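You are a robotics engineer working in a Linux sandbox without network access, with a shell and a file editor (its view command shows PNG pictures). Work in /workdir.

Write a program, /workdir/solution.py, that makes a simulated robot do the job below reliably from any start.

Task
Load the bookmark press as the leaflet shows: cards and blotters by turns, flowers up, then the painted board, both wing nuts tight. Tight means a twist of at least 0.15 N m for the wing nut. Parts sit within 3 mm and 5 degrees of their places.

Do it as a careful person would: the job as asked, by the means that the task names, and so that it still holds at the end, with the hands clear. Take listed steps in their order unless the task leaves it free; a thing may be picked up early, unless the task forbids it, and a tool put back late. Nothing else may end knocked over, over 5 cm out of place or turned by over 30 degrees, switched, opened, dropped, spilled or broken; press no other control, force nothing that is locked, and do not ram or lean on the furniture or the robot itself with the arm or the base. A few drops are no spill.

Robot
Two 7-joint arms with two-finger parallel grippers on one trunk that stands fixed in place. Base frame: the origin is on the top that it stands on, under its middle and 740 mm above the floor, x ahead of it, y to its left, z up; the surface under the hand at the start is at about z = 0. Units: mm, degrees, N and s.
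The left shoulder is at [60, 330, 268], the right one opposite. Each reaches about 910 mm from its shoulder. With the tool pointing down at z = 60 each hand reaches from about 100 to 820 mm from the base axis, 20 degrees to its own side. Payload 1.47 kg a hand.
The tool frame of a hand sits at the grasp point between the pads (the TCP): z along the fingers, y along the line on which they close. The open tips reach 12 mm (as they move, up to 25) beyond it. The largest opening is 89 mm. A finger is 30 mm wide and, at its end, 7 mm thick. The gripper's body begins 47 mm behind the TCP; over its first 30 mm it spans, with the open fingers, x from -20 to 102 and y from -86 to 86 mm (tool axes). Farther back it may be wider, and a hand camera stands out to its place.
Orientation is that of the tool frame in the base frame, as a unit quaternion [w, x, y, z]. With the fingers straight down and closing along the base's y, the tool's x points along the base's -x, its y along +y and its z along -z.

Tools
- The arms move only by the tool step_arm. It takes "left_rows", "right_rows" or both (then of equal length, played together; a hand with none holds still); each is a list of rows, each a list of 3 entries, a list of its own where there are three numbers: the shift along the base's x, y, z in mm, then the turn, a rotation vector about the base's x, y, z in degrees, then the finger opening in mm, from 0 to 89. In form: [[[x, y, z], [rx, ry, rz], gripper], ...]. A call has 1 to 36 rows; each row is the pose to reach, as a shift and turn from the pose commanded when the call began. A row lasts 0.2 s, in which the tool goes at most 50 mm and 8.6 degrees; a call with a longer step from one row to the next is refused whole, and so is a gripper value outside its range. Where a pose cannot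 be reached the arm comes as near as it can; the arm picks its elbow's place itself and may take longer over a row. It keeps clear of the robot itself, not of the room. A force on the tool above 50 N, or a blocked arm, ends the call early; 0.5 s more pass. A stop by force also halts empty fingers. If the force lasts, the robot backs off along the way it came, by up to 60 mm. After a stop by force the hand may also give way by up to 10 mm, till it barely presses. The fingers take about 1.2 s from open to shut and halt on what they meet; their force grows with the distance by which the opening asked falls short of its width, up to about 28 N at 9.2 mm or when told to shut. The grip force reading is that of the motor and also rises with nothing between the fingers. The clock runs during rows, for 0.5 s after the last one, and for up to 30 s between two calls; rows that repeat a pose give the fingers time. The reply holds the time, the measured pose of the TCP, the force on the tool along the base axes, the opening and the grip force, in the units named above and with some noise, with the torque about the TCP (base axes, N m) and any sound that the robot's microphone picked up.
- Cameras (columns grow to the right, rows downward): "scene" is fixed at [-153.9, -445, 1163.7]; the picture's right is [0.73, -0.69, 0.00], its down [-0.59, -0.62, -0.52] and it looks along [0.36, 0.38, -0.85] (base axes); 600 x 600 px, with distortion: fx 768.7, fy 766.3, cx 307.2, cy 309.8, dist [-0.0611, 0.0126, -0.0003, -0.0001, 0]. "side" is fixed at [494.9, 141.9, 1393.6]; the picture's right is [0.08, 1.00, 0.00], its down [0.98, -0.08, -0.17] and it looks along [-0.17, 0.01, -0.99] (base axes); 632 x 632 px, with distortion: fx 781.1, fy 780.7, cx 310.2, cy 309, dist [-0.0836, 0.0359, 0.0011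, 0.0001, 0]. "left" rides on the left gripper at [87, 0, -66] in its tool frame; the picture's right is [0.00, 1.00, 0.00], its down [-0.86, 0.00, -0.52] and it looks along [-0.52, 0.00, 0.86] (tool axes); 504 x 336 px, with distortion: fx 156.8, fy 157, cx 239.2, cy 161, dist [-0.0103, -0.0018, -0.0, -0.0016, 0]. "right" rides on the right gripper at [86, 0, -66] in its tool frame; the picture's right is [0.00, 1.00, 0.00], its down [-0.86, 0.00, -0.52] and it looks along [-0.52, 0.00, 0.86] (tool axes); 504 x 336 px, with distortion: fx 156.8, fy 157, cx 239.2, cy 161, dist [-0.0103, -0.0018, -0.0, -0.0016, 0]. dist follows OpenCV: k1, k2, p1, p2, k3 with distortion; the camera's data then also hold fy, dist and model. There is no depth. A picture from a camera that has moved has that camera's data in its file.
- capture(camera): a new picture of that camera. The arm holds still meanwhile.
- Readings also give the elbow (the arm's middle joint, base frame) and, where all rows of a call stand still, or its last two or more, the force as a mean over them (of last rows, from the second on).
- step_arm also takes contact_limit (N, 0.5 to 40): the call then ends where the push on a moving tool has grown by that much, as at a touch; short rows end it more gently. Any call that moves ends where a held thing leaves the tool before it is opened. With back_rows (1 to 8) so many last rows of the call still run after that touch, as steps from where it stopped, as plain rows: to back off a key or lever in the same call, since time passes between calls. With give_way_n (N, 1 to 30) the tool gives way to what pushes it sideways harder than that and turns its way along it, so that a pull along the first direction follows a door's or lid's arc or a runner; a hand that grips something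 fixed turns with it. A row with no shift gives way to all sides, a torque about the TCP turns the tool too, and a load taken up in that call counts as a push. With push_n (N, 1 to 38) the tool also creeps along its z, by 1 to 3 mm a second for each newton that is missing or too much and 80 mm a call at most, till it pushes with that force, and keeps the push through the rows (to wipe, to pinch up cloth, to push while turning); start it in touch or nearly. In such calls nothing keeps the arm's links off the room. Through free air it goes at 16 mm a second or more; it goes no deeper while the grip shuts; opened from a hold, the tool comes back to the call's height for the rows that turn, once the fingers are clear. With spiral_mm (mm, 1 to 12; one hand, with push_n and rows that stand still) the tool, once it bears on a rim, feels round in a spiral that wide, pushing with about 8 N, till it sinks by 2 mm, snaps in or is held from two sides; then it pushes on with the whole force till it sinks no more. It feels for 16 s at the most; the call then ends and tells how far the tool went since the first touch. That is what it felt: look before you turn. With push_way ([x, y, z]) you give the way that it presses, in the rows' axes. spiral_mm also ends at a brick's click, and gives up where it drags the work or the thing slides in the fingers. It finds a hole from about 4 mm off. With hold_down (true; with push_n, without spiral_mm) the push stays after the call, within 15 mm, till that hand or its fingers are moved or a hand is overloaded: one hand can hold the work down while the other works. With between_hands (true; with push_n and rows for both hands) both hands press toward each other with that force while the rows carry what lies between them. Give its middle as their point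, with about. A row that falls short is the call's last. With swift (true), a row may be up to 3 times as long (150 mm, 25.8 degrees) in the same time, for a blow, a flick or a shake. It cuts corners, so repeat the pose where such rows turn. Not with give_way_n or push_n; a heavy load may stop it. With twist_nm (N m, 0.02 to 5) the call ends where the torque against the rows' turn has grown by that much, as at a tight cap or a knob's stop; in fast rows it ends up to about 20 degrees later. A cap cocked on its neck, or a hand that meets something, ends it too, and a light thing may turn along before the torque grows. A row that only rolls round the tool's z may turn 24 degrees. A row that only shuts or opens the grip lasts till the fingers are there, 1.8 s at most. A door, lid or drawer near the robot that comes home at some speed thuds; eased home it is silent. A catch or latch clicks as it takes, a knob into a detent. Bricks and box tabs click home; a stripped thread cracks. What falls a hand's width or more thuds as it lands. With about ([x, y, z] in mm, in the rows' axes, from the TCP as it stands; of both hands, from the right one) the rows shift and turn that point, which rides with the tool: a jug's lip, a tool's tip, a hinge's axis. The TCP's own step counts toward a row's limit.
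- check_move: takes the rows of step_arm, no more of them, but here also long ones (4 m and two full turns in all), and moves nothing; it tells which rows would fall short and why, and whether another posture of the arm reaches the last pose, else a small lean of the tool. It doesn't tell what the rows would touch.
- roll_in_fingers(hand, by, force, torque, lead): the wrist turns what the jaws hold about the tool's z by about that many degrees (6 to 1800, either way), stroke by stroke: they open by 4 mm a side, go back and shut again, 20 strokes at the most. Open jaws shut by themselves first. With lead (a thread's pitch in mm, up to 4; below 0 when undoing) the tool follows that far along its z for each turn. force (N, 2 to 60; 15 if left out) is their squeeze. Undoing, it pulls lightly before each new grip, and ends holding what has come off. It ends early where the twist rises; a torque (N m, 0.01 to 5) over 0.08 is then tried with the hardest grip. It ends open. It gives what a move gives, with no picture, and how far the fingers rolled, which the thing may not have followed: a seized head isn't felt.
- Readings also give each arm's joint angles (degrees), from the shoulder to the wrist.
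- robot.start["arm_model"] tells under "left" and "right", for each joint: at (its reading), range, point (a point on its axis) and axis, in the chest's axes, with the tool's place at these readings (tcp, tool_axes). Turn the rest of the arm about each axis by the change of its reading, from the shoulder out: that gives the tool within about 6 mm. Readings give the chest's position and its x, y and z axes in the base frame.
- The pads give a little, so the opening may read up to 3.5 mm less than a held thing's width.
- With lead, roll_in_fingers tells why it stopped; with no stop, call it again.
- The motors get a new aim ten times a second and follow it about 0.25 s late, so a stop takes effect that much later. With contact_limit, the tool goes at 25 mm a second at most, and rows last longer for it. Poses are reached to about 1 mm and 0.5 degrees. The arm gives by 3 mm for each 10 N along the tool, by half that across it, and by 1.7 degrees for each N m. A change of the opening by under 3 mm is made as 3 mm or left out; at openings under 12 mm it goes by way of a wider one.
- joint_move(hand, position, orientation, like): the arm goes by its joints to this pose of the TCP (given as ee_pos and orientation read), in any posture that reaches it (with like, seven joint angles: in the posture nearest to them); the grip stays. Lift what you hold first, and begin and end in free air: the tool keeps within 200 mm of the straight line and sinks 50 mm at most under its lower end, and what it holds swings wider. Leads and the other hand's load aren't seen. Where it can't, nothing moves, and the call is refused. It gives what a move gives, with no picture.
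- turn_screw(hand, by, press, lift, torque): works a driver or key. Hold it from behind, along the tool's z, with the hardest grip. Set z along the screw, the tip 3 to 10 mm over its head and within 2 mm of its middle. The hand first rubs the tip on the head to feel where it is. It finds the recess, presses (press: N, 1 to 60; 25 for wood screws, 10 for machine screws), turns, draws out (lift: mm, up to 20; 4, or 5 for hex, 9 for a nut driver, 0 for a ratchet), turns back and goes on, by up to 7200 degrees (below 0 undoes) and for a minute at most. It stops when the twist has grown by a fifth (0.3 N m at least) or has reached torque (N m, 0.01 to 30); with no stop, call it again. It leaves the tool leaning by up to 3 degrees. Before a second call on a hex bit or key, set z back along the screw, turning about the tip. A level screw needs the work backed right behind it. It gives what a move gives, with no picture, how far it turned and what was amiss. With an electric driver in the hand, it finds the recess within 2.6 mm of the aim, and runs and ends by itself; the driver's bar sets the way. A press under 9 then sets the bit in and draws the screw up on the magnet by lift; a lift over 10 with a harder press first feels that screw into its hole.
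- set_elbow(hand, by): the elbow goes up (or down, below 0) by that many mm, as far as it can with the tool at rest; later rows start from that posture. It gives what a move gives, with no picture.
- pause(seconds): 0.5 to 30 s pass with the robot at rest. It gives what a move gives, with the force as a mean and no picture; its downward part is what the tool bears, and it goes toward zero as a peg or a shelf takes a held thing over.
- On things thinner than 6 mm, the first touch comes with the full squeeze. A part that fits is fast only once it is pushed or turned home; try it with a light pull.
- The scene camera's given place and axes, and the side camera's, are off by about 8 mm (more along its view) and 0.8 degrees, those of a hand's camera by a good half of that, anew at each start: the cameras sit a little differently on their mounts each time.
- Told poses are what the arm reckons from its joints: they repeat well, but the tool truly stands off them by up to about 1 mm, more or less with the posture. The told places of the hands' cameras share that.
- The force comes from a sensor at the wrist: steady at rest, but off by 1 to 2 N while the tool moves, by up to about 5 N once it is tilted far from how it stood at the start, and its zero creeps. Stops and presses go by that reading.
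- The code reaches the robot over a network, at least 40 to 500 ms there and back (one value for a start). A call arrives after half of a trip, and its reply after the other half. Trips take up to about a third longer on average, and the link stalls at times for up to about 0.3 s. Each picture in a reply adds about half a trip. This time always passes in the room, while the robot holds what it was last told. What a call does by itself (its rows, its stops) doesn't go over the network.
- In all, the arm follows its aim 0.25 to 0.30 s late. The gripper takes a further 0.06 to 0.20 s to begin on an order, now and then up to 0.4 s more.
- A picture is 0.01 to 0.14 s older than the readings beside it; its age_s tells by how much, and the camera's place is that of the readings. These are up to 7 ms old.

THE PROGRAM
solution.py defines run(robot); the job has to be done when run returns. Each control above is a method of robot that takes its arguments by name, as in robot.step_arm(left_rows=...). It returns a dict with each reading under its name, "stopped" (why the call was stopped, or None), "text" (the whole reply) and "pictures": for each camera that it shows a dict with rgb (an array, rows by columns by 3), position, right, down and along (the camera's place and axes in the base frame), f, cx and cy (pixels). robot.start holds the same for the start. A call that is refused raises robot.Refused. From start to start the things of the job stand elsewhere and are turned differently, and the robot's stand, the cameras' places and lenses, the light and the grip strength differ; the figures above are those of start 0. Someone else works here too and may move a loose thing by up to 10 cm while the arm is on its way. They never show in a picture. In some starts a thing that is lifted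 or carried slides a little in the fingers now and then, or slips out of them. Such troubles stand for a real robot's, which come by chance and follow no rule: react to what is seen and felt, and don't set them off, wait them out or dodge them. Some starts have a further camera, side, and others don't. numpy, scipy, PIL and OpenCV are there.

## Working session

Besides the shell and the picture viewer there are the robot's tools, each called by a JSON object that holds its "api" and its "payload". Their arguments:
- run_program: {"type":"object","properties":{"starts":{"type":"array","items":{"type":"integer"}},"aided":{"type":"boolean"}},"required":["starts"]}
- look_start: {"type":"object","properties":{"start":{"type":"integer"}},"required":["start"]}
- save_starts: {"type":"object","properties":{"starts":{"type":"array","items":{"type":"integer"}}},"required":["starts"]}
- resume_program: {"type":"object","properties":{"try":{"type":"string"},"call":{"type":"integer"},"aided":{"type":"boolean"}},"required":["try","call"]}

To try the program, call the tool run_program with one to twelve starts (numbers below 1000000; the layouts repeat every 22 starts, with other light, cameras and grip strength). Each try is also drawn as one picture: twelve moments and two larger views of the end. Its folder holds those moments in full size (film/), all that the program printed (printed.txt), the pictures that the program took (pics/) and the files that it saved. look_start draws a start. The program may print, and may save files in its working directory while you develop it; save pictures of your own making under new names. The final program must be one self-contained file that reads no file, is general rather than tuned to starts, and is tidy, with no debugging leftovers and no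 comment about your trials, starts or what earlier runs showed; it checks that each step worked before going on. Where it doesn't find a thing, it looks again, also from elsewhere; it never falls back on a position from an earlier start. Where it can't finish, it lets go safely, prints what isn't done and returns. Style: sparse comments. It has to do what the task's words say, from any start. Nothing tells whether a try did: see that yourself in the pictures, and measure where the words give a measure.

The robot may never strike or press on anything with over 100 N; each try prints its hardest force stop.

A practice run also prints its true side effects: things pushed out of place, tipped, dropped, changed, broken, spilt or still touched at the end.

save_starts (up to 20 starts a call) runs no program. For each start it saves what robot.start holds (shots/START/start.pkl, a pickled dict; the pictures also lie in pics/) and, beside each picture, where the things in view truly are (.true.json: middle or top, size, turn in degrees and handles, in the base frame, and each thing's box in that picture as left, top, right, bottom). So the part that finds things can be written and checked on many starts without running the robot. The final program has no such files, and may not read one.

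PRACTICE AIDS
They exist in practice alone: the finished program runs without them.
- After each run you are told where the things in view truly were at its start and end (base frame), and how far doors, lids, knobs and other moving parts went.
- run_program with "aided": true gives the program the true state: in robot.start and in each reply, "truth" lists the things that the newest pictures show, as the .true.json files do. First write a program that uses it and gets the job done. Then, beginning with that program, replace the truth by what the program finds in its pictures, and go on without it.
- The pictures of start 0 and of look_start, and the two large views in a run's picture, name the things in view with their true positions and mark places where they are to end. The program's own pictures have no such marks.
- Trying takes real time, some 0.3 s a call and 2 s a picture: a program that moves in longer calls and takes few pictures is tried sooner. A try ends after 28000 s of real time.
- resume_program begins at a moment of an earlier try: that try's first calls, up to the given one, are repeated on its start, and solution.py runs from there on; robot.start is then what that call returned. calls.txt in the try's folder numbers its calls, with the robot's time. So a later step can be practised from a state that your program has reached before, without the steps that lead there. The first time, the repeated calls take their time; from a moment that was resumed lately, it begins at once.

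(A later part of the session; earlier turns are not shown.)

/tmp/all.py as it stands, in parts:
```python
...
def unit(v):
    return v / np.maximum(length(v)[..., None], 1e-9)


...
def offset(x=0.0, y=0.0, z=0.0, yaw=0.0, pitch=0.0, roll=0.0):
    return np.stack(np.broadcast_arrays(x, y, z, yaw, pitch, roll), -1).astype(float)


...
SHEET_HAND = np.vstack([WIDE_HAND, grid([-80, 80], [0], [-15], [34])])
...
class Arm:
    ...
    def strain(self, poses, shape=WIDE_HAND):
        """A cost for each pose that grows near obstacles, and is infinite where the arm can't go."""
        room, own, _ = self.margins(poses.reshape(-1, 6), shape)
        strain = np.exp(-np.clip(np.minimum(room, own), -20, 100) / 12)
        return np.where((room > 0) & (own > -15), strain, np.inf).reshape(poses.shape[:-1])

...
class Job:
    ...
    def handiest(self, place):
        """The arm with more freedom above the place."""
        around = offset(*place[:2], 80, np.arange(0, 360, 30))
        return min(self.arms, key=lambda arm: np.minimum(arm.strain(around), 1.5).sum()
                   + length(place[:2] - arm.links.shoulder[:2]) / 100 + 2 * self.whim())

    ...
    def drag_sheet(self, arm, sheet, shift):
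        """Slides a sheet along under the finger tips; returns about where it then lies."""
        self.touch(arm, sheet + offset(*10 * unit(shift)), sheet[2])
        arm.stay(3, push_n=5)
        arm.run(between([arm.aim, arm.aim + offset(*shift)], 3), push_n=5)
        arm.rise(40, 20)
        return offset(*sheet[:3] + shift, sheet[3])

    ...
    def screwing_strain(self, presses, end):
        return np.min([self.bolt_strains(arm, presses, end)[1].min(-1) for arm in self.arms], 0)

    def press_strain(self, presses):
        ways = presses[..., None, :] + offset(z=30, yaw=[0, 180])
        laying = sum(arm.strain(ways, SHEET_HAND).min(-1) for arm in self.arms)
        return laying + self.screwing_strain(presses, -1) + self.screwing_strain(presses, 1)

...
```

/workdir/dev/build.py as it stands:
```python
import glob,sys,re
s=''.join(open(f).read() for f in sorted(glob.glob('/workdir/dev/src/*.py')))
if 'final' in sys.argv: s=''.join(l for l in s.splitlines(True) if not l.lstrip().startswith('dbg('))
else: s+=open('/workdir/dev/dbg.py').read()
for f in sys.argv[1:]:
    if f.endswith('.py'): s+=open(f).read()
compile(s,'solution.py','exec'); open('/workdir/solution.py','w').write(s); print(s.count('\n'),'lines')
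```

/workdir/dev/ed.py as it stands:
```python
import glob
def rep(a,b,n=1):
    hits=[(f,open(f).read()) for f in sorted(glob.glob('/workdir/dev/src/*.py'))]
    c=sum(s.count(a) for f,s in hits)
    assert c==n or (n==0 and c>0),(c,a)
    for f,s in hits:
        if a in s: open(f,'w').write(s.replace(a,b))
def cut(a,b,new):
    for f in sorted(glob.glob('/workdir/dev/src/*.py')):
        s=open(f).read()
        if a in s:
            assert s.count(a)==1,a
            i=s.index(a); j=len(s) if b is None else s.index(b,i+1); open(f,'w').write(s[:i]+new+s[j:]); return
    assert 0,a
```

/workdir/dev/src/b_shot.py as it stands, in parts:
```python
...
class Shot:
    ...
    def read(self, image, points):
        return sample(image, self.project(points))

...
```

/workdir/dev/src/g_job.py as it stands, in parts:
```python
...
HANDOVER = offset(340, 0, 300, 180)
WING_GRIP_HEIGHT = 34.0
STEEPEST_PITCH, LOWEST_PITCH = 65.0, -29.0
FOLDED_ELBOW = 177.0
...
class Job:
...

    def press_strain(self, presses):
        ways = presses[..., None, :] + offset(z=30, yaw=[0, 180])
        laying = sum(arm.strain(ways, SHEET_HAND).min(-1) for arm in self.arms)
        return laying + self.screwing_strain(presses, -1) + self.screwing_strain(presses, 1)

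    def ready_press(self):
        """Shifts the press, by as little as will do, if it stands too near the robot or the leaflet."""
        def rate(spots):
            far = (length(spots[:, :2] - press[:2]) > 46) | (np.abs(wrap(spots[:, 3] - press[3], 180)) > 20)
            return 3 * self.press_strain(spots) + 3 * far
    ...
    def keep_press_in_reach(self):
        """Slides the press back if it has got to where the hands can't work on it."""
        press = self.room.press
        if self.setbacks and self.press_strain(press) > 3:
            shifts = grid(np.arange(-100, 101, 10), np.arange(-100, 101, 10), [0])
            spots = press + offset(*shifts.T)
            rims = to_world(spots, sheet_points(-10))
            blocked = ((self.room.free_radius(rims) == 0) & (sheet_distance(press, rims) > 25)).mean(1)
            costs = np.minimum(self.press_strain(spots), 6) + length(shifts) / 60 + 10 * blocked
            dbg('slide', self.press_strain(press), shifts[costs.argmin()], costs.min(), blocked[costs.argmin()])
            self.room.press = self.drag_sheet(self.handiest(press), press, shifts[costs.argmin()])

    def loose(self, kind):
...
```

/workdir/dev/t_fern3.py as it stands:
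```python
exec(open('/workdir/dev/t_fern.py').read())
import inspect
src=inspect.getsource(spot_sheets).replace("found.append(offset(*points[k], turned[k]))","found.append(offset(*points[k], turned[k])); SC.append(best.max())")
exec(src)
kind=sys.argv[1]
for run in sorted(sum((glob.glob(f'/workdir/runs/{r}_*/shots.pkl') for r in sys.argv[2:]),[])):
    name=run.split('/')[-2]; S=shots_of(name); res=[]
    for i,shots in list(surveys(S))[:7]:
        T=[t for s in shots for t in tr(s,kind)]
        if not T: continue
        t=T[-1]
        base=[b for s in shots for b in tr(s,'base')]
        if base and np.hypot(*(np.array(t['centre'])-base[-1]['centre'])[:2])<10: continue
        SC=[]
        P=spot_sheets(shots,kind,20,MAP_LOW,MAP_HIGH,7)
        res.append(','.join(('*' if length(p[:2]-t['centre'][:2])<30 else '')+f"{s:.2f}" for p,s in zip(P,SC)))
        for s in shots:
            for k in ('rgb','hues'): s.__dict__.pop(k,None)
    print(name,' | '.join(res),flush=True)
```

```bash
cd /workdir && cat dev/src/h_nuts.py; cat dev/shove.py
```

```text
    # ------------------------------------------------------------ nuts

    def see_nut(self, arm, near):
        """The pose of the nut near this place, or None, and the relief round it."""
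        shots = arm.views(near + grid([-16, 0, 16], [-16, 0, 16], [0]), 3, near[2] + np.array([68, 88, 108]), (0, 20))
        relief = Relief(shots, near, self.room)
        around = relief.at(near + grid([-12, 0, 12], [-12, 0, 12], [0]))
        floors = [z for z in (0, TRAY_FLOOR, self.room.press[2]) if z in around] or [0, TRAY_FLOOR]
        nut, score = fit_nut(shots, near, 12, floors)
        spilling = colour_share(shots, [GREY], middle_of(nut) + 29 * heading(np.arange(0, 360, 5.0)))
        dbg('nut', arm.side, near, nut, middle_of(nut), round(score, 2), round(spilling, 2), truth(arm, 'nut', near))
        return nut if score - 1.5 * spilling > 0.16 else None, relief

    def find_nut(self):
        while self.nuts:
            place = self.nuts.pop(0)
            nut, relief = self.see_nut(self.handiest(place), place)
            if nut is not None:
                return nut, relief
        raise Trouble("no wing nut is to be seen")

    def nut_spots(self, arm, yaws):
        """Free places where this arm can work on a nut, each with all the yaws, and their costs."""
        places = grid(np.arange(160, 600, 15), np.arange(-600, 601, 15), [0])
        room = self.room.free_radius(places, self.taken())
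        places, room = places[room > 36], room[room > 36]
        if not len(places):
            raise Trouble("there is no free place for the nut")
        strain = arm.strain(offset(places[:, :1], places[:, 1:2], WING_GRIP_HEIGHT, np.arange(0, 360, 60)))
        costs = (3 * np.minimum(strain, 1.5).mean(1) + length(places - self.room.press[:3]) / 600
                 + np.exp((36 - room) / 15))
        few = []
        for k in np.argsort(costs):
            if len(few) < 70 and (length(places[few] - places[k]) > 35).all():
                few.append(k)
        return np.vstack([offset(*place, yaws) for place in places[few]]), np.repeat(costs[few], len(yaws))

    def shift_nut(self, worker, nut, relief, daring):
        """Stands a nut on its hub if a hand can, else lays it where the worker will be able to; returns where."""
        hands, gaps, doubt = nut_grasps(nut, relief.at)
        upright = axes_of(relative(hands, nut))[:, :, 2]
        pitches = np.clip(-np.degrees(np.arctan2(upright[:, 0], upright[:, 2])), LOWEST_PITCH, 45)
        stands = axes_of(compose(offset(pitch=pitches), relative(hands, nut)))[:, 2, 2] > 0.9
        costs = 1.5 * doubt + 2.5 * ~stands + daring * self.random.random(len(hands))
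        few = np.argsort(costs)[:5000]
        few = few[doubt[few] < 9]
        options = [costs[few] + arm.strain(hands[few], NARROW_HAND) + 0.5 * (arm is not worker) for arm in self.arms]
        arm = self.arms[np.argmin([option.min(initial=np.inf) + self.whim() for option in options])]
        arm.grip(38)
        k = few[arm.approach(hands[few], costs[few], above=45)]
        hand = hands[k]
        dbg('grasp', arm.side, hand, round(gaps[k]), round(doubt[k], 2), stands[k])
        arm.grip(gaps[k])
        arm.move(self.room.backed(hand, 24), 10)
        if arm.feel(self.room.backed(hand, 4), 3) or arm.feel(hand - offset(z=1.5), 1):
            arm.rise(1.5)
        arm.grip(0)
        arm.load = "nut"
        arm.run(between([arm.aim, self.room.backed(arm.aim, 40)], 10))
        if not self.holds(arm):
            self.release(arm, NUT_OPEN)
            return middle_of(nut)
        return self.lay_nut(arm, worker, relative(hand, nut), pitches[k] if stands[k] else hand[4], daring)

    def lay_nut(self, arm, worker, held, pitch, daring):
        spots, costs = self.nut_spots(worker, np.arange(0, 360, 15))
        hands = offset(yaw=spots[:, 3], pitch=pitch)
        laid = compose(hands, held)
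        hands[:, 2] = -to_world(hands, grid([-PAD_HALF, PAD_HALF], [0], [-tip_reach(arm.gap)]))[..., 2].min(1)
        hands[:, :2] = (spots[:, :3] - middle_of(laid))[:, :2]
        axis = axes_of(laid)[:, None, :, 2]
        if axis[0, 0, 2] < 0.8:
            then = offset(spots[:, :1], spots[:, 1:2], 25, bearing(axis) + [-20, 0, 20], STEEPEST_PITCH)
            cramped = self.room.free_radius(then[..., :3] + 105 * heading(then[..., 3]), overhang=True) < 15
            costs += np.minimum(worker.strain(then, NARROW_HAND) + 2 * cramped, 2) @ [0.75, 1.5, 0.75]
        k = arm.approach(hands, costs + daring * self.random.random(len(costs)), above=22)
        dbg('lay', spots[k], costs[k], costs.min())
        if arm.feel(hands[k] + offset(z=6), 3) or arm.sink(hands[k, 2] + 0.5, 1):
            arm.rise(0.5)
        self.release(arm, max(NUT_OPEN, arm.gap + 12))
        return spots[k, :3] + 7 * UP

    @staticmethod
    def wing_grasps(arm, nut):
        """Hand poses on a standing nut's wing tips, those on its wings' faces, and the cost of each pair."""
        yaws, turns = grid([90, 270], [-90, 90]).T
        hands = offset(*nut[:2], nut[2] + WING_GRIP_HEIGHT, nut[3] + yaws + np.outer([0, 0.5, 1], turns))
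        return hands[0], hands[2], arm.strain(hands, NARROW_HAND).sum(0)

    def is_handy(self, arm, nut, relief):
        sweep = nut[:3] + np.vstack([radius * heading(np.arange(0, 360, 10.0)) for radius in (10, 20, 30, 38)])
        return nut[5] == 0 and relief.at(sweep).max() < nut[2] + 7 and self.wing_grasps(arm, nut)[2].min() < 3

    def take_nut(self, arm, nut):
        """Centres a standing nut by its wing tips, then takes it by the faces of its wings."""
        tips, faces, costs = self.wing_grasps(arm, nut)
        arm.asked_gap = NUT_OPEN + 4
        k = arm.approach(tips, costs, above=25)
        arm.grip(NUT_OPEN + 4)
        arm.sink(tips[k, 2] - 3, 4)
        arm.grip(26)
        centred = arm.pose
        if abs(arm.gap - 2 * WING[:, 0].max()) > 2.5:
            raise Trouble("the nut does not stand between the fingers")
        arm.grip(NUT_OPEN + 4)
        arm.move(np.r_[centred[:2], faces[k, 2:]])
        arm.grip(0)
        arm.load = "nut"
        arm.held = relative(arm.pose, np.r_[centred[:2], nut[2], arm.pose[3:]])
        dbg('taken', arm.held, truth(arm, 'nut', nut))
        arm.rise(30, 10)

    @staticmethod
    def on_wings(arm):
        return abs(arm.gap - 2 * WING_HALF) < 1.5

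    @staticmethod
    def go_over_bolt(arm, hands, strains):
        """Goes above one of the poses from which a half turn is free; returns it."""
        for _ in range(3):
            k = arm.approach(hands, 3 * strains, above=22)
            if arm.can_follow(hands[k] + offset(z=-4, yaw=np.arange(3, -184, -31))):
                return hands[k]
            strains[k] = np.inf
        raise Trouble(f"the {arm.side} hand has no room to turn")

    def start_nut(self, arm, end):
        """Sets the held nut on the bolt's tip and turns it till a light pull shows it to be fast."""
        hands, strains = self.bolt_strains(arm, self.room.press, end)
        hands[:, 2] = BOLT_TOP
        hand = self.go_over_bolt(arm, compose(hands, inverse(arm.held)), strains)
        arm.sag = np.zeros(3)
        for spiral in (0, 4, 7):
            arm.move(hand + offset(z=7), 10)
            if not self.on_wings(arm):
                raise Trouble("the nut slipped")
            arm.stay(3)
            free = arm.force[2]
            arm.sink(hand[2] - 6, 1)
            dbg('on bolt', arm.pose - hand, truth(arm, 'nut', hand), truth(arm, 'base'))
            if spiral:
                arm.stay(3, push_n=6, spiral_mm=spiral)
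            start = np.r_[arm.pose[:2] if spiral else hand[:2], hand[2] - 2, hand[3:]]
            arm.load = None
            self.started.add(end)
            self.turn_nut(arm, start, 180, 5, 22, twist_nm=0.08)
            arm.move(np.r_[start[:2], arm.pose[2] + 5, arm.aim[3:]], 2)
            arm.stay(3)
            dbg('pull', free - arm.force[2], truth(arm, 'nut', hand), truth(arm, 'base'))
            if free - arm.force[2] > 0.6:
                arm.rise(-5, 2)
                return start
            arm.load = "nut"
            self.started.remove(end)
            arm.rise(10)
        raise Trouble("the nut does not catch the thread")

    @staticmethod
    def turn_nut(arm, start, by, push, step, **options):
        """Turns clockwise under a push. The push bends the arm aside, which is learnt and made up for."""
        shift = ((start - arm.aim)[:3] - push * arm.sag) * [1, 1, 0]
        yaws = np.r_[0, np.linspace(0, -by, int(np.ceil(by / step)) + 1), [-by] * 2]
        stopped = arm.play([[shift.tolist(), [0, 0, yaw], 0] for yaw in yaws.tolist()], push_n=push, **options)
        if arm.fell_short:
            arm.sag /= 2
        elif not stopped and push >= 10:
            arm.sag = np.clip(arm.sag + 0.4 * ((arm.pose - start)[:3] - 0.15 * arm.force) / push, -0.3, 0.3)
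        return stopped

    def find_wings(self, arm, start):
        """Takes the wings of a nut on the bolt, near this pose; returns the pose that does, or None."""
        for above, yaw in grid([1.5, 4.5], [0, -60, -120]):
            hand = start + offset(z=above, yaw=yaw)
            arm.move(hand)
            arm.idle_twist += (arm.moment[2] - arm.idle_twist) / 3
            arm.grip(0)
            if self.on_wings(arm):
                return hand
            arm.grip(NUT_OPEN)
        return None

    def regrip(self, arm, start):
        """Lets go of the wings and takes them again half a turn back."""
        arm.asked_gap = NUT_OPEN
        arm.run(np.tile(np.r_[start[:2], arm.pose[2] + 1, arm.aim[3:]], (4, 1)))
        back = (start[3] - arm.aim[3] + 90) % 360 - 90
        arm.play([[[0, 0, 0], [0, 0, yaw], NUT_OPEN] for yaw in np.linspace(0, back, 10)[1:].tolist()])
        if self.find_wings(arm, start) is None:
            raise Trouble("the nut is not on the bolt")

    def screw_down(self, arm, start):
        """Turns the nut down by half turns, pressing so that the loose press doesn't turn along."""
        strokes, twists = 0, None
        while strokes < 20:
            left = 180 - ((start[3] - arm.aim[3] + 90) % 360 - 90)
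            if left < 5:
                if twists:
                    self.ease_off(arm, start)
                strokes += 1
                self.regrip(arm, start + offset(z=-min(6, strokes / 2)))
            elif twists is None:
                twists = [] if self.turn_nut(arm, start, left, 10, 10, twist_nm=0.08) else None
                dbg('stroke', strokes, arm.sag, truth(arm, 'nut', start), truth(arm, 'board'))
            else:
                if arm.force[2] < 8:
                    self.turn_nut(arm, start, 0, 16, 3)
                self.turn_nut(arm, start, min(left, 8), 34, 3)
                twists.append(arm.moment[2] - arm.idle_twist)
                dbg('tighten', twists[-1], truth(arm, 'nut', start), truth(arm, 'board'))
                if twists[-1] >= TIGHT or len(twists) > 2 and min(twists[-3:]) >= TIGHT_ENOUGH:
                    self.ease_off(arm, start)
                    return self.release(arm, NUT_OPEN)
                if len(twists) > 12 or len(twists) > 4 and twists[-1] < 0.08:
                    twists = None
        self.ease_off(arm, start)
        raise Trouble("the nut does not get tight")

    @staticmethod
    def ease_off(arm, start):
        ends = [arm.aim, np.r_[start[:2], arm.aim[2:]]]
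        arm.run(np.linspace(*ends, 4)[[1, 2, 3, 3, 3, 3, 3, 3]], push_n=2)

    def fasten_next(self):
        """The bolt that is harder to reach comes first, since tightening turns the press a little."""
        self.keep_press_in_reach()
        press = self.room.press
        end = max({-1, 1} - self.tight, key=lambda end: (end in self.started, self.screwing_strain(press, end)))
        self.fasten(end)
        self.tight.add(end)

    def fasten(self, end):
        def screwing_arm(place):
            return min(self.arms, key=lambda arm: self.bolt_strains(arm, self.room.press, end)[1].min()
                       + length(place[:2] - arm.links.shoulder[:2]) / 1000 + self.whim())

        if end in self.started:
            arm = screwing_arm(self.room.press)
            hands, strains = self.bolt_strains(arm, self.measure_press(arm, 3), end)
            start = self.go_over_bolt(arm, hands, strains)
            arm.grip(NUT_OPEN)
            if self.find_wings(arm, start) is not None:
                return self.screw_down(arm, start + offset(z=5))
            self.started.remove(end)
        nut, relief = self.find_nut()
        arm = screwing_arm(nut)
        self.measure_press(arm, 3)
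        for attempt in range(8):
            handy = self.is_handy(arm, nut, relief)
            place = middle_of(nut) if handy else self.shift_nut(arm, nut, relief, 0.5 * max(0, attempt - 1))
            nut, relief = self.see_nut(arm, place)
            if nut is None:
                raise Trouble("the nut is not where it should be")
            if self.is_handy(arm, nut, relief):
                self.take_nut(arm, nut)
                return self.screw_down(arm, self.start_nut(arm, end))
        raise Trouble("the nut does not stand up")


_shoved = set()
def _shove(self, tag):
    if tag in _shoved: return
    _shoved.add(tag)
    press = self.room.press
    shifts = grid(np.arange(-90, 91, 10), np.arange(-90, 91, 10), [0])
    spots = press + offset(*shifts.T)
    rims = to_world(spots, sheet_points(-10))
    blocked = ((self.room.free_radius(rims) == 0) & (sheet_distance(press, rims) > 25)).mean(1)
    ok = (self.press_strain(spots) > 50) & (blocked < 0.03)
    dbg('SHOVE', ok.sum())
    if ok.any():
        s = shifts[ok][length(shifts[ok]).argmin()]
        s = s + 8 * unit(s)
        dbg('SHOVE', press, s)
        self.drag_sheet(self.handiest(press), press, s)
        raise Trouble('shoved')
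_load0 = Job.load_layer; _flipped = set()
def _load1(self, number):
    if number == 3: _shove(self, 3)
    kind = STACK[number]
    if kind == "fern" and kind not in _flipped:
        arm = self.pick_sheet(kind, self.loose(kind))
        _flipped.add(kind); dbg('FLIP', kind)
        arm.held = self.sheet_in_hand(arm, PINCHED)
        self.turn_over(arm, kind)
    return _load0(self, number)
Job.load_layer = _load1
_fasten0 = Job.fasten
def _fasten1(self, end):
    if self.tight: _shove(self, 'nut')
    return _fasten0(self, end)
Job.fasten = _fasten1
```

```bash
cd /workdir && python - <<'E'
exec(open('dev/ed.py').read())
rep('''            self.room.press = self.drag_sheet(self.handiest(press), press, shifts[costs.argmin()])
''','''            shift = shifts[costs.argmin()]
            self.room.press = self.drag_sheet(self.handiest(press), press, shift + DRAG_LOSS * unit(shift))
''',1)
rep('''WING_GRIP_HEIGHT = 34.0
''','''DRAG_LOSS = 7.0
WING_GRIP_HEIGHT = 34.0
''',1)
E
sed -e 's/8 \* unit(s)/25 * unit(s)/' -e 's/if kind == "fern" and kind not in _flipped/if False/' dev/shove.py > dev/shove2.py
python dev/build.py dev/shove2.py; grep -h -A1 SHOVE runs/036_*/out.txt | grep SHOVE | cut -c1-150; grep -c SHOVE runs/036_*/out.txt; cp -r dev/src dev/src_037; timeout 500 python dev/t_fern3.py fern 036
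```

```text
2021 lines
SHOVE 72
SHOVE [ 155.59 -111.19 20.5 -174.38 0. 0. ] [-28. 0. 0.]
SHOVE 64
SHOVE [ 135.22 -109.84 43. -174.15 0. 0. ] [ 0. -28. 0.]
SHOVE 44
SHOVE [372.54 144.95 20.5 126.5 0. 0. ] [-27.16 13.58 0. ]
SHOVE 52
SHOVE [353.6 156.02 43. 126.19 0. 0. ] [-27.16 13.58 0. ]
SHOVE 60
SHOVE [289.67 61.89 20.5 14.35 0. 0. ] [-28. 0. 0.]
SHOVE 67
SHOVE [271.52 60.83 43. 14.02 0. 0. ] [-28. 0. 0.]
SHOVE 42
SHOVE [373.94 242.02 20.5 35.71 0. 0. ] [-27.16 -13.58 0. ]
SHOVE 53
SHOVE [351.71 229.97 43. 35.25 0. 0. ] [-27.16 -13.58 0. ]
SHOVE 63
SHOVE [323.72 96.32 20.5 16.6 0. 0. ] [-28. 0. 0.]
SHOVE 60
SHOVE [304.57 97.09 43. 16.02 0. 0. ] [-28. 0. 0.]
SHOVE 83
SHOVE [242.05 170.02 20.5 93.85 0. 0. ] [ 0. -28. 0.]
SHOVE 82
SHOVE [242.77 146.13 43. 94.01 0. 0. ] [ 0. 28. 0.]
runs/036_start119/out.txt:4
runs/036_start129/out.txt:4
runs/036_start130/out.txt:4
runs/036_start131/out.txt:4
runs/036_start222/out.txt:4
runs/036_start231/out.txt:4
036_start119 *0.57,0.30 | *0.83,0.43,0.36,0.31,0.30 | *0.82,0.40,0.37,0.32,0.31 | *0.74,0.34,0.32,0.31,0.30 | *0.74,0.36,0.32,0.32,0.31,0.30
036_start129 0.41,0.40 | *0.85,0.41,0.40,0.30,0.30,0.30,0.30 | *0.73,0.32,0.31 | *0.86,0.41,0.32 | *0.62,0.31,0.31
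036_start130 *0.63,0.37,0.31,0.30 | *0.87,0.36,0.35,0.34,0.30,0.30 | *0.80,0.33 | *0.60,0.31
036_start131 *0.44,0.40,0.34,0.33 | *0.86,0.39,0.37,0.31,0.31,0.30 | *0.71,0.32,0.31,0.30 | *0.61,0.33 | *0.60,0.32,0.32,0.30 | *0.62,0.32 | *0.60,0.31
036_start222 *0.61,0.37,0.37,0.33,0.30 | *0.86,0.37,0.37,0.31 | *0.76,0.30,0.30 | *0.62,0.31,0.30
036_start231 *0.45 | *0.85,0.35,0.35 | *0.85,0.37,0.32,0.31,0.30,0.30 | *0.74,0.31 | *0.64,0.35,0.32,0.30 | *0.67,0.34,0.31,0.30 | 0.50,0.36,0.32,0.30
```

```bash
cd /workdir && cat dev/src/e_room.py
```

```text
# ---------------------------------------------------------------- the room

LEAFLET_HALF_WIDTH, LEAFLET_DEPTH, LEAFLET_HEIGHT = 210.0, 190.0, 270.0
WALL_GAP = 250.0
POST_RADIUS, COLUMN_RADIUS = 42.0, 77.0
PILLAR_RADII = (POST_RADIUS, COLUMN_RADIUS, COLUMN_RADIUS)
MAP_LOW, MAP_HIGH = (-60, -780), (720, 780)


class Room:
    """The table, and what the arms have to keep clear of. Until it is seen, the worst is assumed."""

    def __init__(self, start):
        shoulders = [start["arm_model"][side]["point"][0] for side in ("left", "right")]
        self.pillars = np.vstack([np.zeros(3), np.add(shoulders, start["chest position"])]) * [1, 1, 0]
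        self.wall = min(-640.0, start["right_ee_pos"][1] - 140)
        self.sides = (-390.0, 390.0)
        self.leaflet_foot, self.leaflet_middle, self.leaflet_half = 460.0, 0.0, 1000.0
        self.press = None
        self.points = cells(MAP_LOW, MAP_HIGH, 4)
        self.bare = np.zeros(self.points.shape[:2], bool)

    def learn(self, shots):
        seen = mosaic(shots, self.points)
        xs, ys = self.points[:, 0, 0], self.points[0, :, 1]
        top = seen[(xs > 0) & (xs < 400)][..., [TABLE, TRAY]].sum(-1).mean(0)
        parts = ndimage.label(ndimage.grey_closing(top, 9) > 0.15)[0]
        self.sides = tuple(ys[parts == parts[np.abs(ys).argmin()]][[0, -1]])
        self.wall = min(self.wall, max(self.sides[0], -640) - WALL_GAP)

        paper = ndimage.uniform_filter(seen[..., GREY], (10, int(LEAFLET_HALF_WIDTH / 2)))
        step = (np.roll(paper, -5, 0) - np.roll(paper, 5, 0)) * ((xs > 400) & (xs < 630))[:, None]
        step *= (ys > self.sides[0] + 120) & (ys < self.sides[1] - 120)
        if step.max() > 0.4:
            self.leaflet_foot, self.leaflet_middle, _ = self.points[np.unravel_index(step.argmax(), step.shape)]
            self.leaflet_half = LEAFLET_HALF_WIDTH + 10
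        self.bare = (seen[..., TABLE] > 0.6) & self.on_table(self.points)
        dbg('room', self.sides, self.wall, self.leaflet_foot, self.leaflet_middle, step.max())

    def on_table(self, points):
        x, y = points[..., 0], points[..., 1]
        beside_leaflet = np.abs(y - self.leaflet_middle) > self.leaflet_half
        return ((y > self.sides[0] + 10) & (y < self.sides[1] - 10) & (x > -20)
                & (x < self.leaflet_foot - 15 + beside_leaflet * (LEAFLET_DEPTH - 15))
                & (length(points[..., None, :2] - self.pillars[:, :2]).min(-1) > 72))

    def free_radius(self, points, taken=(), overhang=False):
        """How far the bare table, perhaps with the air beside it, reaches round each point."""
        ys = self.points[..., 1]
        free = self.bare | overhang & ((ys < self.sides[0] + 16) | (ys > self.sides[1] - 16))
        for pose, is_sheet in taken:
            free &= sheet_distance(pose, self.points) > 0 if is_sheet else length(self.points[..., :2] - pose[:2]) > 24
        radius = 4 * ndimage.distance_transform_edt(free).astype(np.float32)
        return sample(radius, ((points[..., :2] - MAP_LOW) / 4)[..., ::-1])

    def clearance(self, points):
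        x, y, z = np.moveaxis(points, -1, 0)
        leaflet = np.maximum.reduce([0.85 * (self.leaflet_foot - 10 - x) + 0.52 * z, z - LEAFLET_HEIGHT,
                                     np.abs(y - self.leaflet_middle) - self.leaflet_half])
        post, *columns = self.pillars
        return np.minimum.reduce([leaflet, self.leaflet_foot + LEAFLET_DEPTH - 20 - x, y - self.wall,
                                  segment_distance(points, post, post + 120 * UP) - POST_RADIUS,
                                  segment_distance(points, post + [-30, 0, 140], post + [-200, 0, 750]) - 35]
                                 + [segment_distance(points, foot + 52 * UP, foot + 268 * UP) - COLUMN_RADIUS
                                    for foot in columns])

    def from_pillar(self, place):
        """The direction away from the nearest of the robot's pillars, and the distance from its side."""
        ways = (place[:3] - self.pillars) * [1, 1, 0]
        distances = length(ways) - PILLAR_RADII
        return unit(ways[distances.argmin()]), distances.min()

    def backed(self, hand, by):
        """The hand drawn back, half upward and half along its fingers; more flatly from under a pillar's bulge."""
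        _, across, along = axes_of(hand).T
        way = UP + along + 1.4 * unit(along * [1, 1, 0]) * (along[2] < 0.97 and self.from_pillar(hand)[1] < 55)
        return hand + offset(*by * unit(way - (way @ across) * across))

    def lifted(self, hand, height):
        """The hand raised to this height, and meanwhile drawn away from a pillar that it is near."""
        away, distance = self.from_pillar(hand)
        return hand + offset(*max(0, 95 - distance) * away + (height - hand[2]) * UP) * (hand[2] < height)

    def overlap(self, points):
        """How far each set of points has to rise to be clear of the table and the press."""
        heights = np.select([bolt_distance(self.press, points) < 10, sheet_distance(self.press, points) < 1],
                            [BOLT_TOP, self.press[2]])
        return np.maximum(0, (heights - points[..., 2]).max(-1))

    def press_clearance(self, points):
        z = points[..., 2]
        return np.minimum(np.maximum(sheet_distance(self.press, points), z - self.press[2]),
                          np.maximum(bolt_distance(self.press, points) - 19, z - BOLT_TOP - 10))
```

```bash
cd /workdir && python - <<'E'
exec(open('dev/ed.py').read())
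rep('''    def press_strain(self, presses):
        ways = presses[..., None, :] + offset(z=30, yaw=[0, 180])
        laying = sum(arm.strain(ways, SHEET_HAND).min(-1) for arm in self.arms)
        return laying + self.screwing_strain(presses, -1) + self.screwing_strain(presses, 1)
''','''    def press_strain(self, presses):
        """How hard the work would be if the press stood at these places instead."""
        present, self.room.press = self.room.press, None
        ways = presses[..., None, :] + offset(z=30, yaw=[0, 180])
        laying = sum(arm.strain(ways, SHEET_HAND).min(-1) for arm in self.arms)
        screwing = sum(self.screwing_strain(presses, end) for end in (-1, 1))
        self.room.press = present
        return laying + screwing
''',1)
E
sed -e 's/8 \* unit(s)/14 * unit(s)/' -e 's/if kind == "fern" and kind not in _flipped/if False/' dev/shove.py > dev/shove2.py
python dev/build.py dev/shove2.py; rm -rf dev/src_037; cp -r dev/src dev/src_037; grep -H "press strain" runs/03[4-6]_*/out.txt
```

```text
2025 lines
runs/034_start232/out.txt:press strain 0.07665506330274441
runs/034_start238/out.txt:press strain 0.034104343174745665
runs/035_start115/out.txt:press strain inf
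runs/035_start123/out.txt:press strain 0.24396516552028769
runs/035_start129/out.txt:press strain 0.32339594330727695
runs/035_start130/out.txt:press strain 0.023577385535041313
runs/035_start131/out.txt:press strain 0.10786613708072931
runs/035_start222/out.txt:press strain 0.018867127140721328
runs/035_start229/out.txt:press strain 1.2363192443581783
runs/035_start231/out.txt:press strain 0.2718294968079834
runs/036_start119/out.txt:press strain 1.094011282028865
runs/036_start129/out.txt:press strain 0.3165846321562505
runs/036_start130/out.txt:press strain 0.023602447341003537
runs/036_start131/out.txt:press strain 0.10744903864882702
runs/036_start222/out.txt:press strain 0.02028827863742121
runs/036_start231/out.txt:press strain 0.2692986653590308
```

{"api": "run_program", "payload": {"starts": [119,129,131,231,123,229], "aided": true}}

```text
start 119: the program ran to its end; ended at 2735 s after 1850 calls; force stops 0; side effects: none; picture: runs/037_start119/film.png
truly, at the start (base frame, mm): press base middle [175.0, -132.0, 25.0], turned 6.0 degrees; corrugated card middle [201.0, 100.0, 20.0], turned -77.0 degrees; daisy blotter middle [293.0, -330.0, 19.0], turned -90.0 degrees; corrugated card middle [285.0, 119.0, 20.0], turned -77.0 degrees; fern blotter middle [379.0, -330.0, 19.0], turned -90.0 degrees; corrugated card middle [369.0, 138.0, 20.0], turned -77.0 degrees; painted board middle [435.0, -441.0, 20.0], turned -104.0 degrees; wing nut middle [153.0, -267.0, 5.0], turned 110.0 degrees; wing nut middle [178.0, -521.0, 5.0], turned 131.0 degrees; bookmark press leaflet middle [624.0, -50.0, 133.0], turned -90.0 degrees; blotter tray middle [355.0, -330.0, 9.0], turned -90.0 degrees; card tray middle [285.0, 119.0, 9.0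], turned -77.0 degrees
truly, at the end (base frame, mm): press base middle [155.0, -100.0, 25.0], turned 7.0 degrees; corrugated card middle [156.0, -101.0, 29.0], turned 7.0 degrees; daisy blotter middle [156.0, -100.0, 19.0], turned 7.0 degrees; corrugated card middle [155.0, -100.0, 22.0], turned 7.0 degrees; fern blotter middle [156.0, -101.0, 26.0], turned 7.0 degrees; corrugated card middle [156.0, -100.0, 16.0], turned -173.0 degrees; painted board middle [156.0, -101.0, 37.0], turned 7.0 degrees; wing nut middle [73.0, -110.0, 52.0], turned -41.0 degrees; wing nut middle [236.0, -90.0, 52.0], turned 104.0 degrees; blotter tray middle [358.0, -332.0, 9.0], turned -90.0 degrees
Looking again: shoved.
Looking again: the left hand did not arrive (stopped in row 7 (left hand): the held thing left the tool; the commanded pose is now the measured one).
Looking again: the stack is not as high as it should be.
Looking again: the right hand did not arrive (stopped in row 10 (right hand): the held thing left the tool; the commanded pose is now the measured one).
Looking again: the stack is not as high as it should be.
Looking again: the left hand did not arrive (stopped in row 13 (left hand): the held thing left the tool; the commanded pose is now the measured one).
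Looking again: the left hand did not arrive (stopped in row 13 (left hand): the held thing left the tool; the commanded pose is now the measured one).
Looking again: the left hand did not arrive (stopped in row 17 (left hand): the held thing left the tool; the commanded pose is now the measured one).
Looking again: the right hand did not arrive (stopped in row 1 (right hand): the held thing left the tool; the commanded pose is now the measured one).
Looking again: shoved.
Looking again: the nut is not where it should be.
The press is loaded and both wing nuts are tight.

start 129: the program ran to its end; ended at 2400 s after 1666 calls; force stops 0; side effects: none; picture: runs/037_start129/film.png
truly, at the start (base frame, mm): press base middle [373.0, 144.0, 25.0], turned 126.0 degrees; corrugated card middle [204.0, 472.0, 20.0], turned -90.0 degrees; daisy blotter middle [233.0, -141.0, 19.0], turned -91.0 degrees; corrugated card middle [290.0, 473.0, 20.0], turned -90.0 degrees; fern blotter middle [318.0, -147.0, 25.0], turned -91.0 degrees; corrugated card middle [376.0, 473.0, 20.0], turned -90.0 degrees; painted board middle [339.0, -211.0, 25.0], turned -140.0 degrees; wing nut middle [179.0, 61.0, 5.0], turned -167.0 degrees; wing nut middle [35.0, -111.0, 5.0], turned 131.0 degrees; bookmark press leaflet middle [581.0, 161.0, 133.0], turned -91.0 degrees; blotter tray middle [295.0, -146.0, 9.0], turned -92.0 degrees
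truly, at the end (base frame, mm): press base middle [376.0, 148.0, 25.0], turned 127.0 degrees; corrugated card middle [377.0, 147.0, 22.0], turned 127.0 degrees; daisy blotter middle [377.0, 147.0, 19.0], turned -53.0 degrees; corrugated card middle [376.0, 148.0, 29.0], turned 128.0 degrees; fern blotter middle [377.0, 148.0, 26.0], turned -53.0 degrees; corrugated card middle [377.0, 147.0, 16.0], turned 127.0 degrees; painted board middle [377.0, 148.0, 37.0], turned -53.0 degrees; wing nut middle [425.0, 82.0, 52.0], turned -100.0 degrees; wing nut middle [326.0, 213.0, 52.0], turned 103.0 degrees; card tray middle [290.0, 473.0, 9.0], turned -90.0 degrees
Looking again: the left hand did not arrive (stopped in row 6 (left hand): the held thing left the tool; the commanded pose is now the measured one).
Looking again: the right hand did not arrive (stopped in row 1 (right hand): the held thing left the tool; the commanded pose is now the measured one).
Looking again: the right hand did not arrive (out of reach).
Looking again: the right hand did not arrive (out of reach).
Looking again: the left hand did not arrive (stopped in row 4 (left hand): the held thing left the tool; the commanded pose is now the measured one).
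Looking again: the nut is not where it should be.
Looking again: the right hand did not arrive (stopped in row 8 (right hand): the held thing left the tool; the commanded pose is now the measured one).
Looking again: the right hand did not arrive (stopped in row 17 (right hand): the held thing left the tool; the commanded pose is now the measured one).
Looking again: the right hand did not arrive (stopped in row 5 (right hand): the held thing left the tool; the commanded pose is now the measured one).
The press is loaded and both wing nuts are tight.

start 131: the program ran to its end; ended at 1332 s after 724 calls; force stops 0; side effects: none; picture: runs/037_start131/film.png
truly, at the start (base frame, mm): press base middle [374.0, 243.0, 25.0], turned -144.0 degrees; corrugated card middle [225.0, 478.0, 20.0], turned -91.0 degrees; daisy blotter middle [293.0, -130.0, 19.0], turned -90.0 degrees; corrugated card middle [311.0, 477.0, 20.0], turned -91.0 degrees; fern blotter middle [379.0, -130.0, 22.0], turned -89.0 degrees; corrugated card middle [397.0, 475.0, 20.0], turned -91.0 degrees; painted board middle [441.0, -43.0, 23.0], turned 64.0 degrees; wing nut middle [360.0, 100.0, 5.0], turned 47.0 degrees; wing nut middle [108.0, -147.0, 5.0], turned 71.0 degrees; blotter tray middle [355.0, -130.0, 9.0], turned -90.0 degrees; bookmark press leaflet middle [627.0, 172.0, 133.0], turned -90.0 degrees; card tray middle [311.0, 477.0, 9.0], turned -91.0 degrees
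truly, at the end (base frame, mm): press base middle [373.0, 244.0, 25.0], turned -147.0 degrees; corrugated card middle [373.0, 244.0, 29.0], turned -147.0 degrees; daisy blotter middle [373.0, 244.0, 19.0], turned -147.0 degrees; corrugated card middle [372.0, 244.0, 22.0], turned -147.0 degrees; fern blotter middle [372.0, 244.0, 26.0], turned -147.0 degrees; corrugated card middle [373.0, 244.0, 16.0], turned -147.0 degrees; painted board middle [372.0, 244.0, 37.0], turned -147.0 degrees; wing nut middle [305.0, 199.0, 52.0], turned 15.0 degrees; wing nut middle [442.0, 289.0, 52.0], turned -138.0 degrees; card tray middle [311.0, 477.0, 9.0], turned -91.0 degrees
The press is loaded and both wing nuts are tight.

start 231: the program ran to its end; ended at 1718 s after 1040 calls; force stops 0; side effects: none; picture: runs/037_start231/film.png
truly, at the start (base frame, mm): press base middle [242.0, 171.0, 25.0], turned -86.0 degrees; corrugated card middle [256.0, 456.0, 20.0], turned -83.0 degrees; daisy blotter middle [250.0, -118.0, 19.0], turned -96.0 degrees; corrugated card middle [341.0, 467.0, 20.0], turned -83.0 degrees; fern blotter middle [335.0, -127.0, 20.0], turned -96.0 degrees; corrugated card middle [427.0, 477.0, 20.0], turned -83.0 degrees; painted board middle [388.0, -162.0, 25.0], turned -113.0 degrees; wing nut middle [147.0, -81.0, 8.0], turned 119.0 degrees; wing nut middle [201.0, -346.0, 5.0], turned 147.0 degrees; blotter tray middle [311.0, -125.0, 9.0], turned -96.0 degrees; bookmark press leaflet middle [630.0, 249.0, 133.0], turned -91.0 degrees
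truly, at the end (base frame, mm): press base middle [231.0, 164.0, 25.0], turned -82.0 degrees; corrugated card middle [231.0, 164.0, 29.0], turned -81.0 degrees; daisy blotter middle [232.0, 163.0, 19.0], turned -81.0 degrees; corrugated card middle [232.0, 163.0, 22.0], turned -81.0 degrees; fern blotter middle [232.0, 164.0, 26.0], turned -81.0 degrees; corrugated card middle [232.0, 163.0, 16.0], turned -82.0 degrees; painted board middle [231.0, 164.0, 37.0], turned -81.0 degrees; wing nut middle [220.0, 245.0, 52.0], turned 77.0 degrees; wing nut middle [243.0, 83.0, 52.0], turned -80.0 degrees; card tray middle [341.0, 467.0, 9.0], turned -83.0 degrees
Looking again: shoved.
Looking again: the right hand did not arrive (stopped in row 15 (right hand): the held thing left the tool; the commanded pose is now the measured one).
Looking again: the right hand did not arrive (stopped in row 3 (right hand): the held thing left the tool; the commanded pose is now the measured one).
Looking again: shoved.
The press is loaded and both wing nuts are tight.

start 123: the program ran to its end; ended at 2533 s after 1542 calls; force stops 0; side effects: none; picture: runs/037_start123/film.png
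truly, at the start (base frame, mm): press base middle [229.0, -92.0, 25.0], turned 41.0 degrees; corrugated card middle [200.0, 171.0, 20.0], turned -88.0 degrees; daisy blotter middle [293.0, -430.0, 19.0], turned -90.0 degrees; corrugated card middle [286.0, 173.0, 20.0], turned -88.0 degrees; fern blotter middle [379.0, -430.0, 19.0], turned -90.0 degrees; corrugated card middle [372.0, 176.0, 20.0], turned -88.0 degrees; painted board middle [417.0, -411.0, 26.0], turned 69.0 degrees; wing nut middle [220.0, -314.0, 12.0], turned 162.0 degrees; wing nut middle [123.0, -604.0, 5.0], turned 106.0 degrees; bookmark press leaflet middle [614.0, -46.0, 133.0], turned -91.0 degrees; blotter tray middle [355.0, -430.0, 9.0], turned -90.0 degrees; card tray middle [286.0, 173.0, 9.0], turned -88.0 degrees
truly, at the end (base frame, mm): press base middle [227.0, -92.0, 25.0], turned 35.0 degrees; corrugated card middle [227.0, -92.0, 29.0], turned -145.0 degrees; daisy blotter middle [227.0, -91.0, 19.0], turned 35.0 degrees; corrugated card middle [227.0, -91.0, 22.0], turned -145.0 degrees; fern blotter middle [227.0, -92.0, 26.0], turned 35.0 degrees; corrugated card middle [227.0, -91.0, 16.0], turned -145.0 degrees; painted board middle [226.0, -92.0, 37.0], turned -145.0 degrees; wing nut middle [294.0, -44.0, 52.0], turned -89.0 degrees; wing nut middle [160.0, -139.0, 52.0], turned -54.0 degrees; blotter tray middle [352.0, -423.0, 9.0], turned -91.0 degrees
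Looking again: the right hand did not arrive (stopped in row 5 (right hand): the held thing left the tool; the commanded pose is now the measured one).
Looking again: the daisy does not stay in the fingers.
Looking again: the daisy does not stay in the fingers.
Looking again: shoved.
Looking again: the left hand did not arrive (stopped in row 6 (left hand): the held thing left the tool; the commanded pose is now the measured one).
Looking again: shoved.
The press is loaded and both wing nuts are tight.

start 229: the program ran to its end; ended at 1819 s after 1160 calls; force stops 0; side effects: none; picture: runs/037_start229/film.png
truly, at the start (base frame, mm): press base middle [175.0, -132.0, 25.0], turned 6.0 degrees; corrugated card middle [201.0, 101.0, 20.0], turned -77.0 degrees; daisy blotter middle [293.0, -330.0, 19.0], turned -90.0 degrees; corrugated card middle [285.0, 119.0, 20.0], turned -77.0 degrees; fern blotter middle [379.0, -330.0, 19.0], turned -90.0 degrees; corrugated card middle [368.0, 138.0, 20.0], turned -77.0 degrees; painted board middle [435.0, -441.0, 20.0], turned -104.0 degrees; wing nut middle [153.0, -267.0, 5.0], turned 110.0 degrees; wing nut middle [178.0, -521.0, 5.0], turned 131.0 degrees; bookmark press leaflet middle [624.0, -50.0, 133.0], turned -90.0 degrees; card tray middle [285.0, 119.0, 9.0], turned -77.0 degrees; blotter tray middle [355.0, -330.0, 9.0], turned -90.0 degrees
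truly, at the end (base frame, mm): press base middle [190.0, -125.0, 25.0], turned 2.0 degrees; corrugated card middle [190.0, -125.0, 29.0], turned 2.0 degrees; daisy blotter middle [190.0, -125.0, 19.0], turned 2.0 degrees; corrugated card middle [190.0, -125.0, 22.0], turned 2.0 degrees; fern blotter middle [190.0, -125.0, 26.0], turned 2.0 degrees; corrugated card middle [190.0, -125.0, 16.0], turned -178.0 degrees; painted board middle [190.0, -126.0, 37.0], turned 2.0 degrees; wing nut middle [271.0, -123.0, 52.0], turned 167.0 degrees; wing nut middle [108.0, -128.0, 52.0], turned -43.0 degrees; blotter tray middle [355.0, -330.0, 9.0], turned -90.0 degrees
Looking again: shoved.
Looking again: the left hand did not arrive (stopped in row 9 (left hand): the held thing left the tool; the commanded pose is now the measured one).
Looking again: the left hand did not arrive (stopped in row 12 (left hand): the held thing left the tool; the commanded pose is now the measured one).
Looking again: shoved.
The press is loaded and both wing nuts are tight.
```

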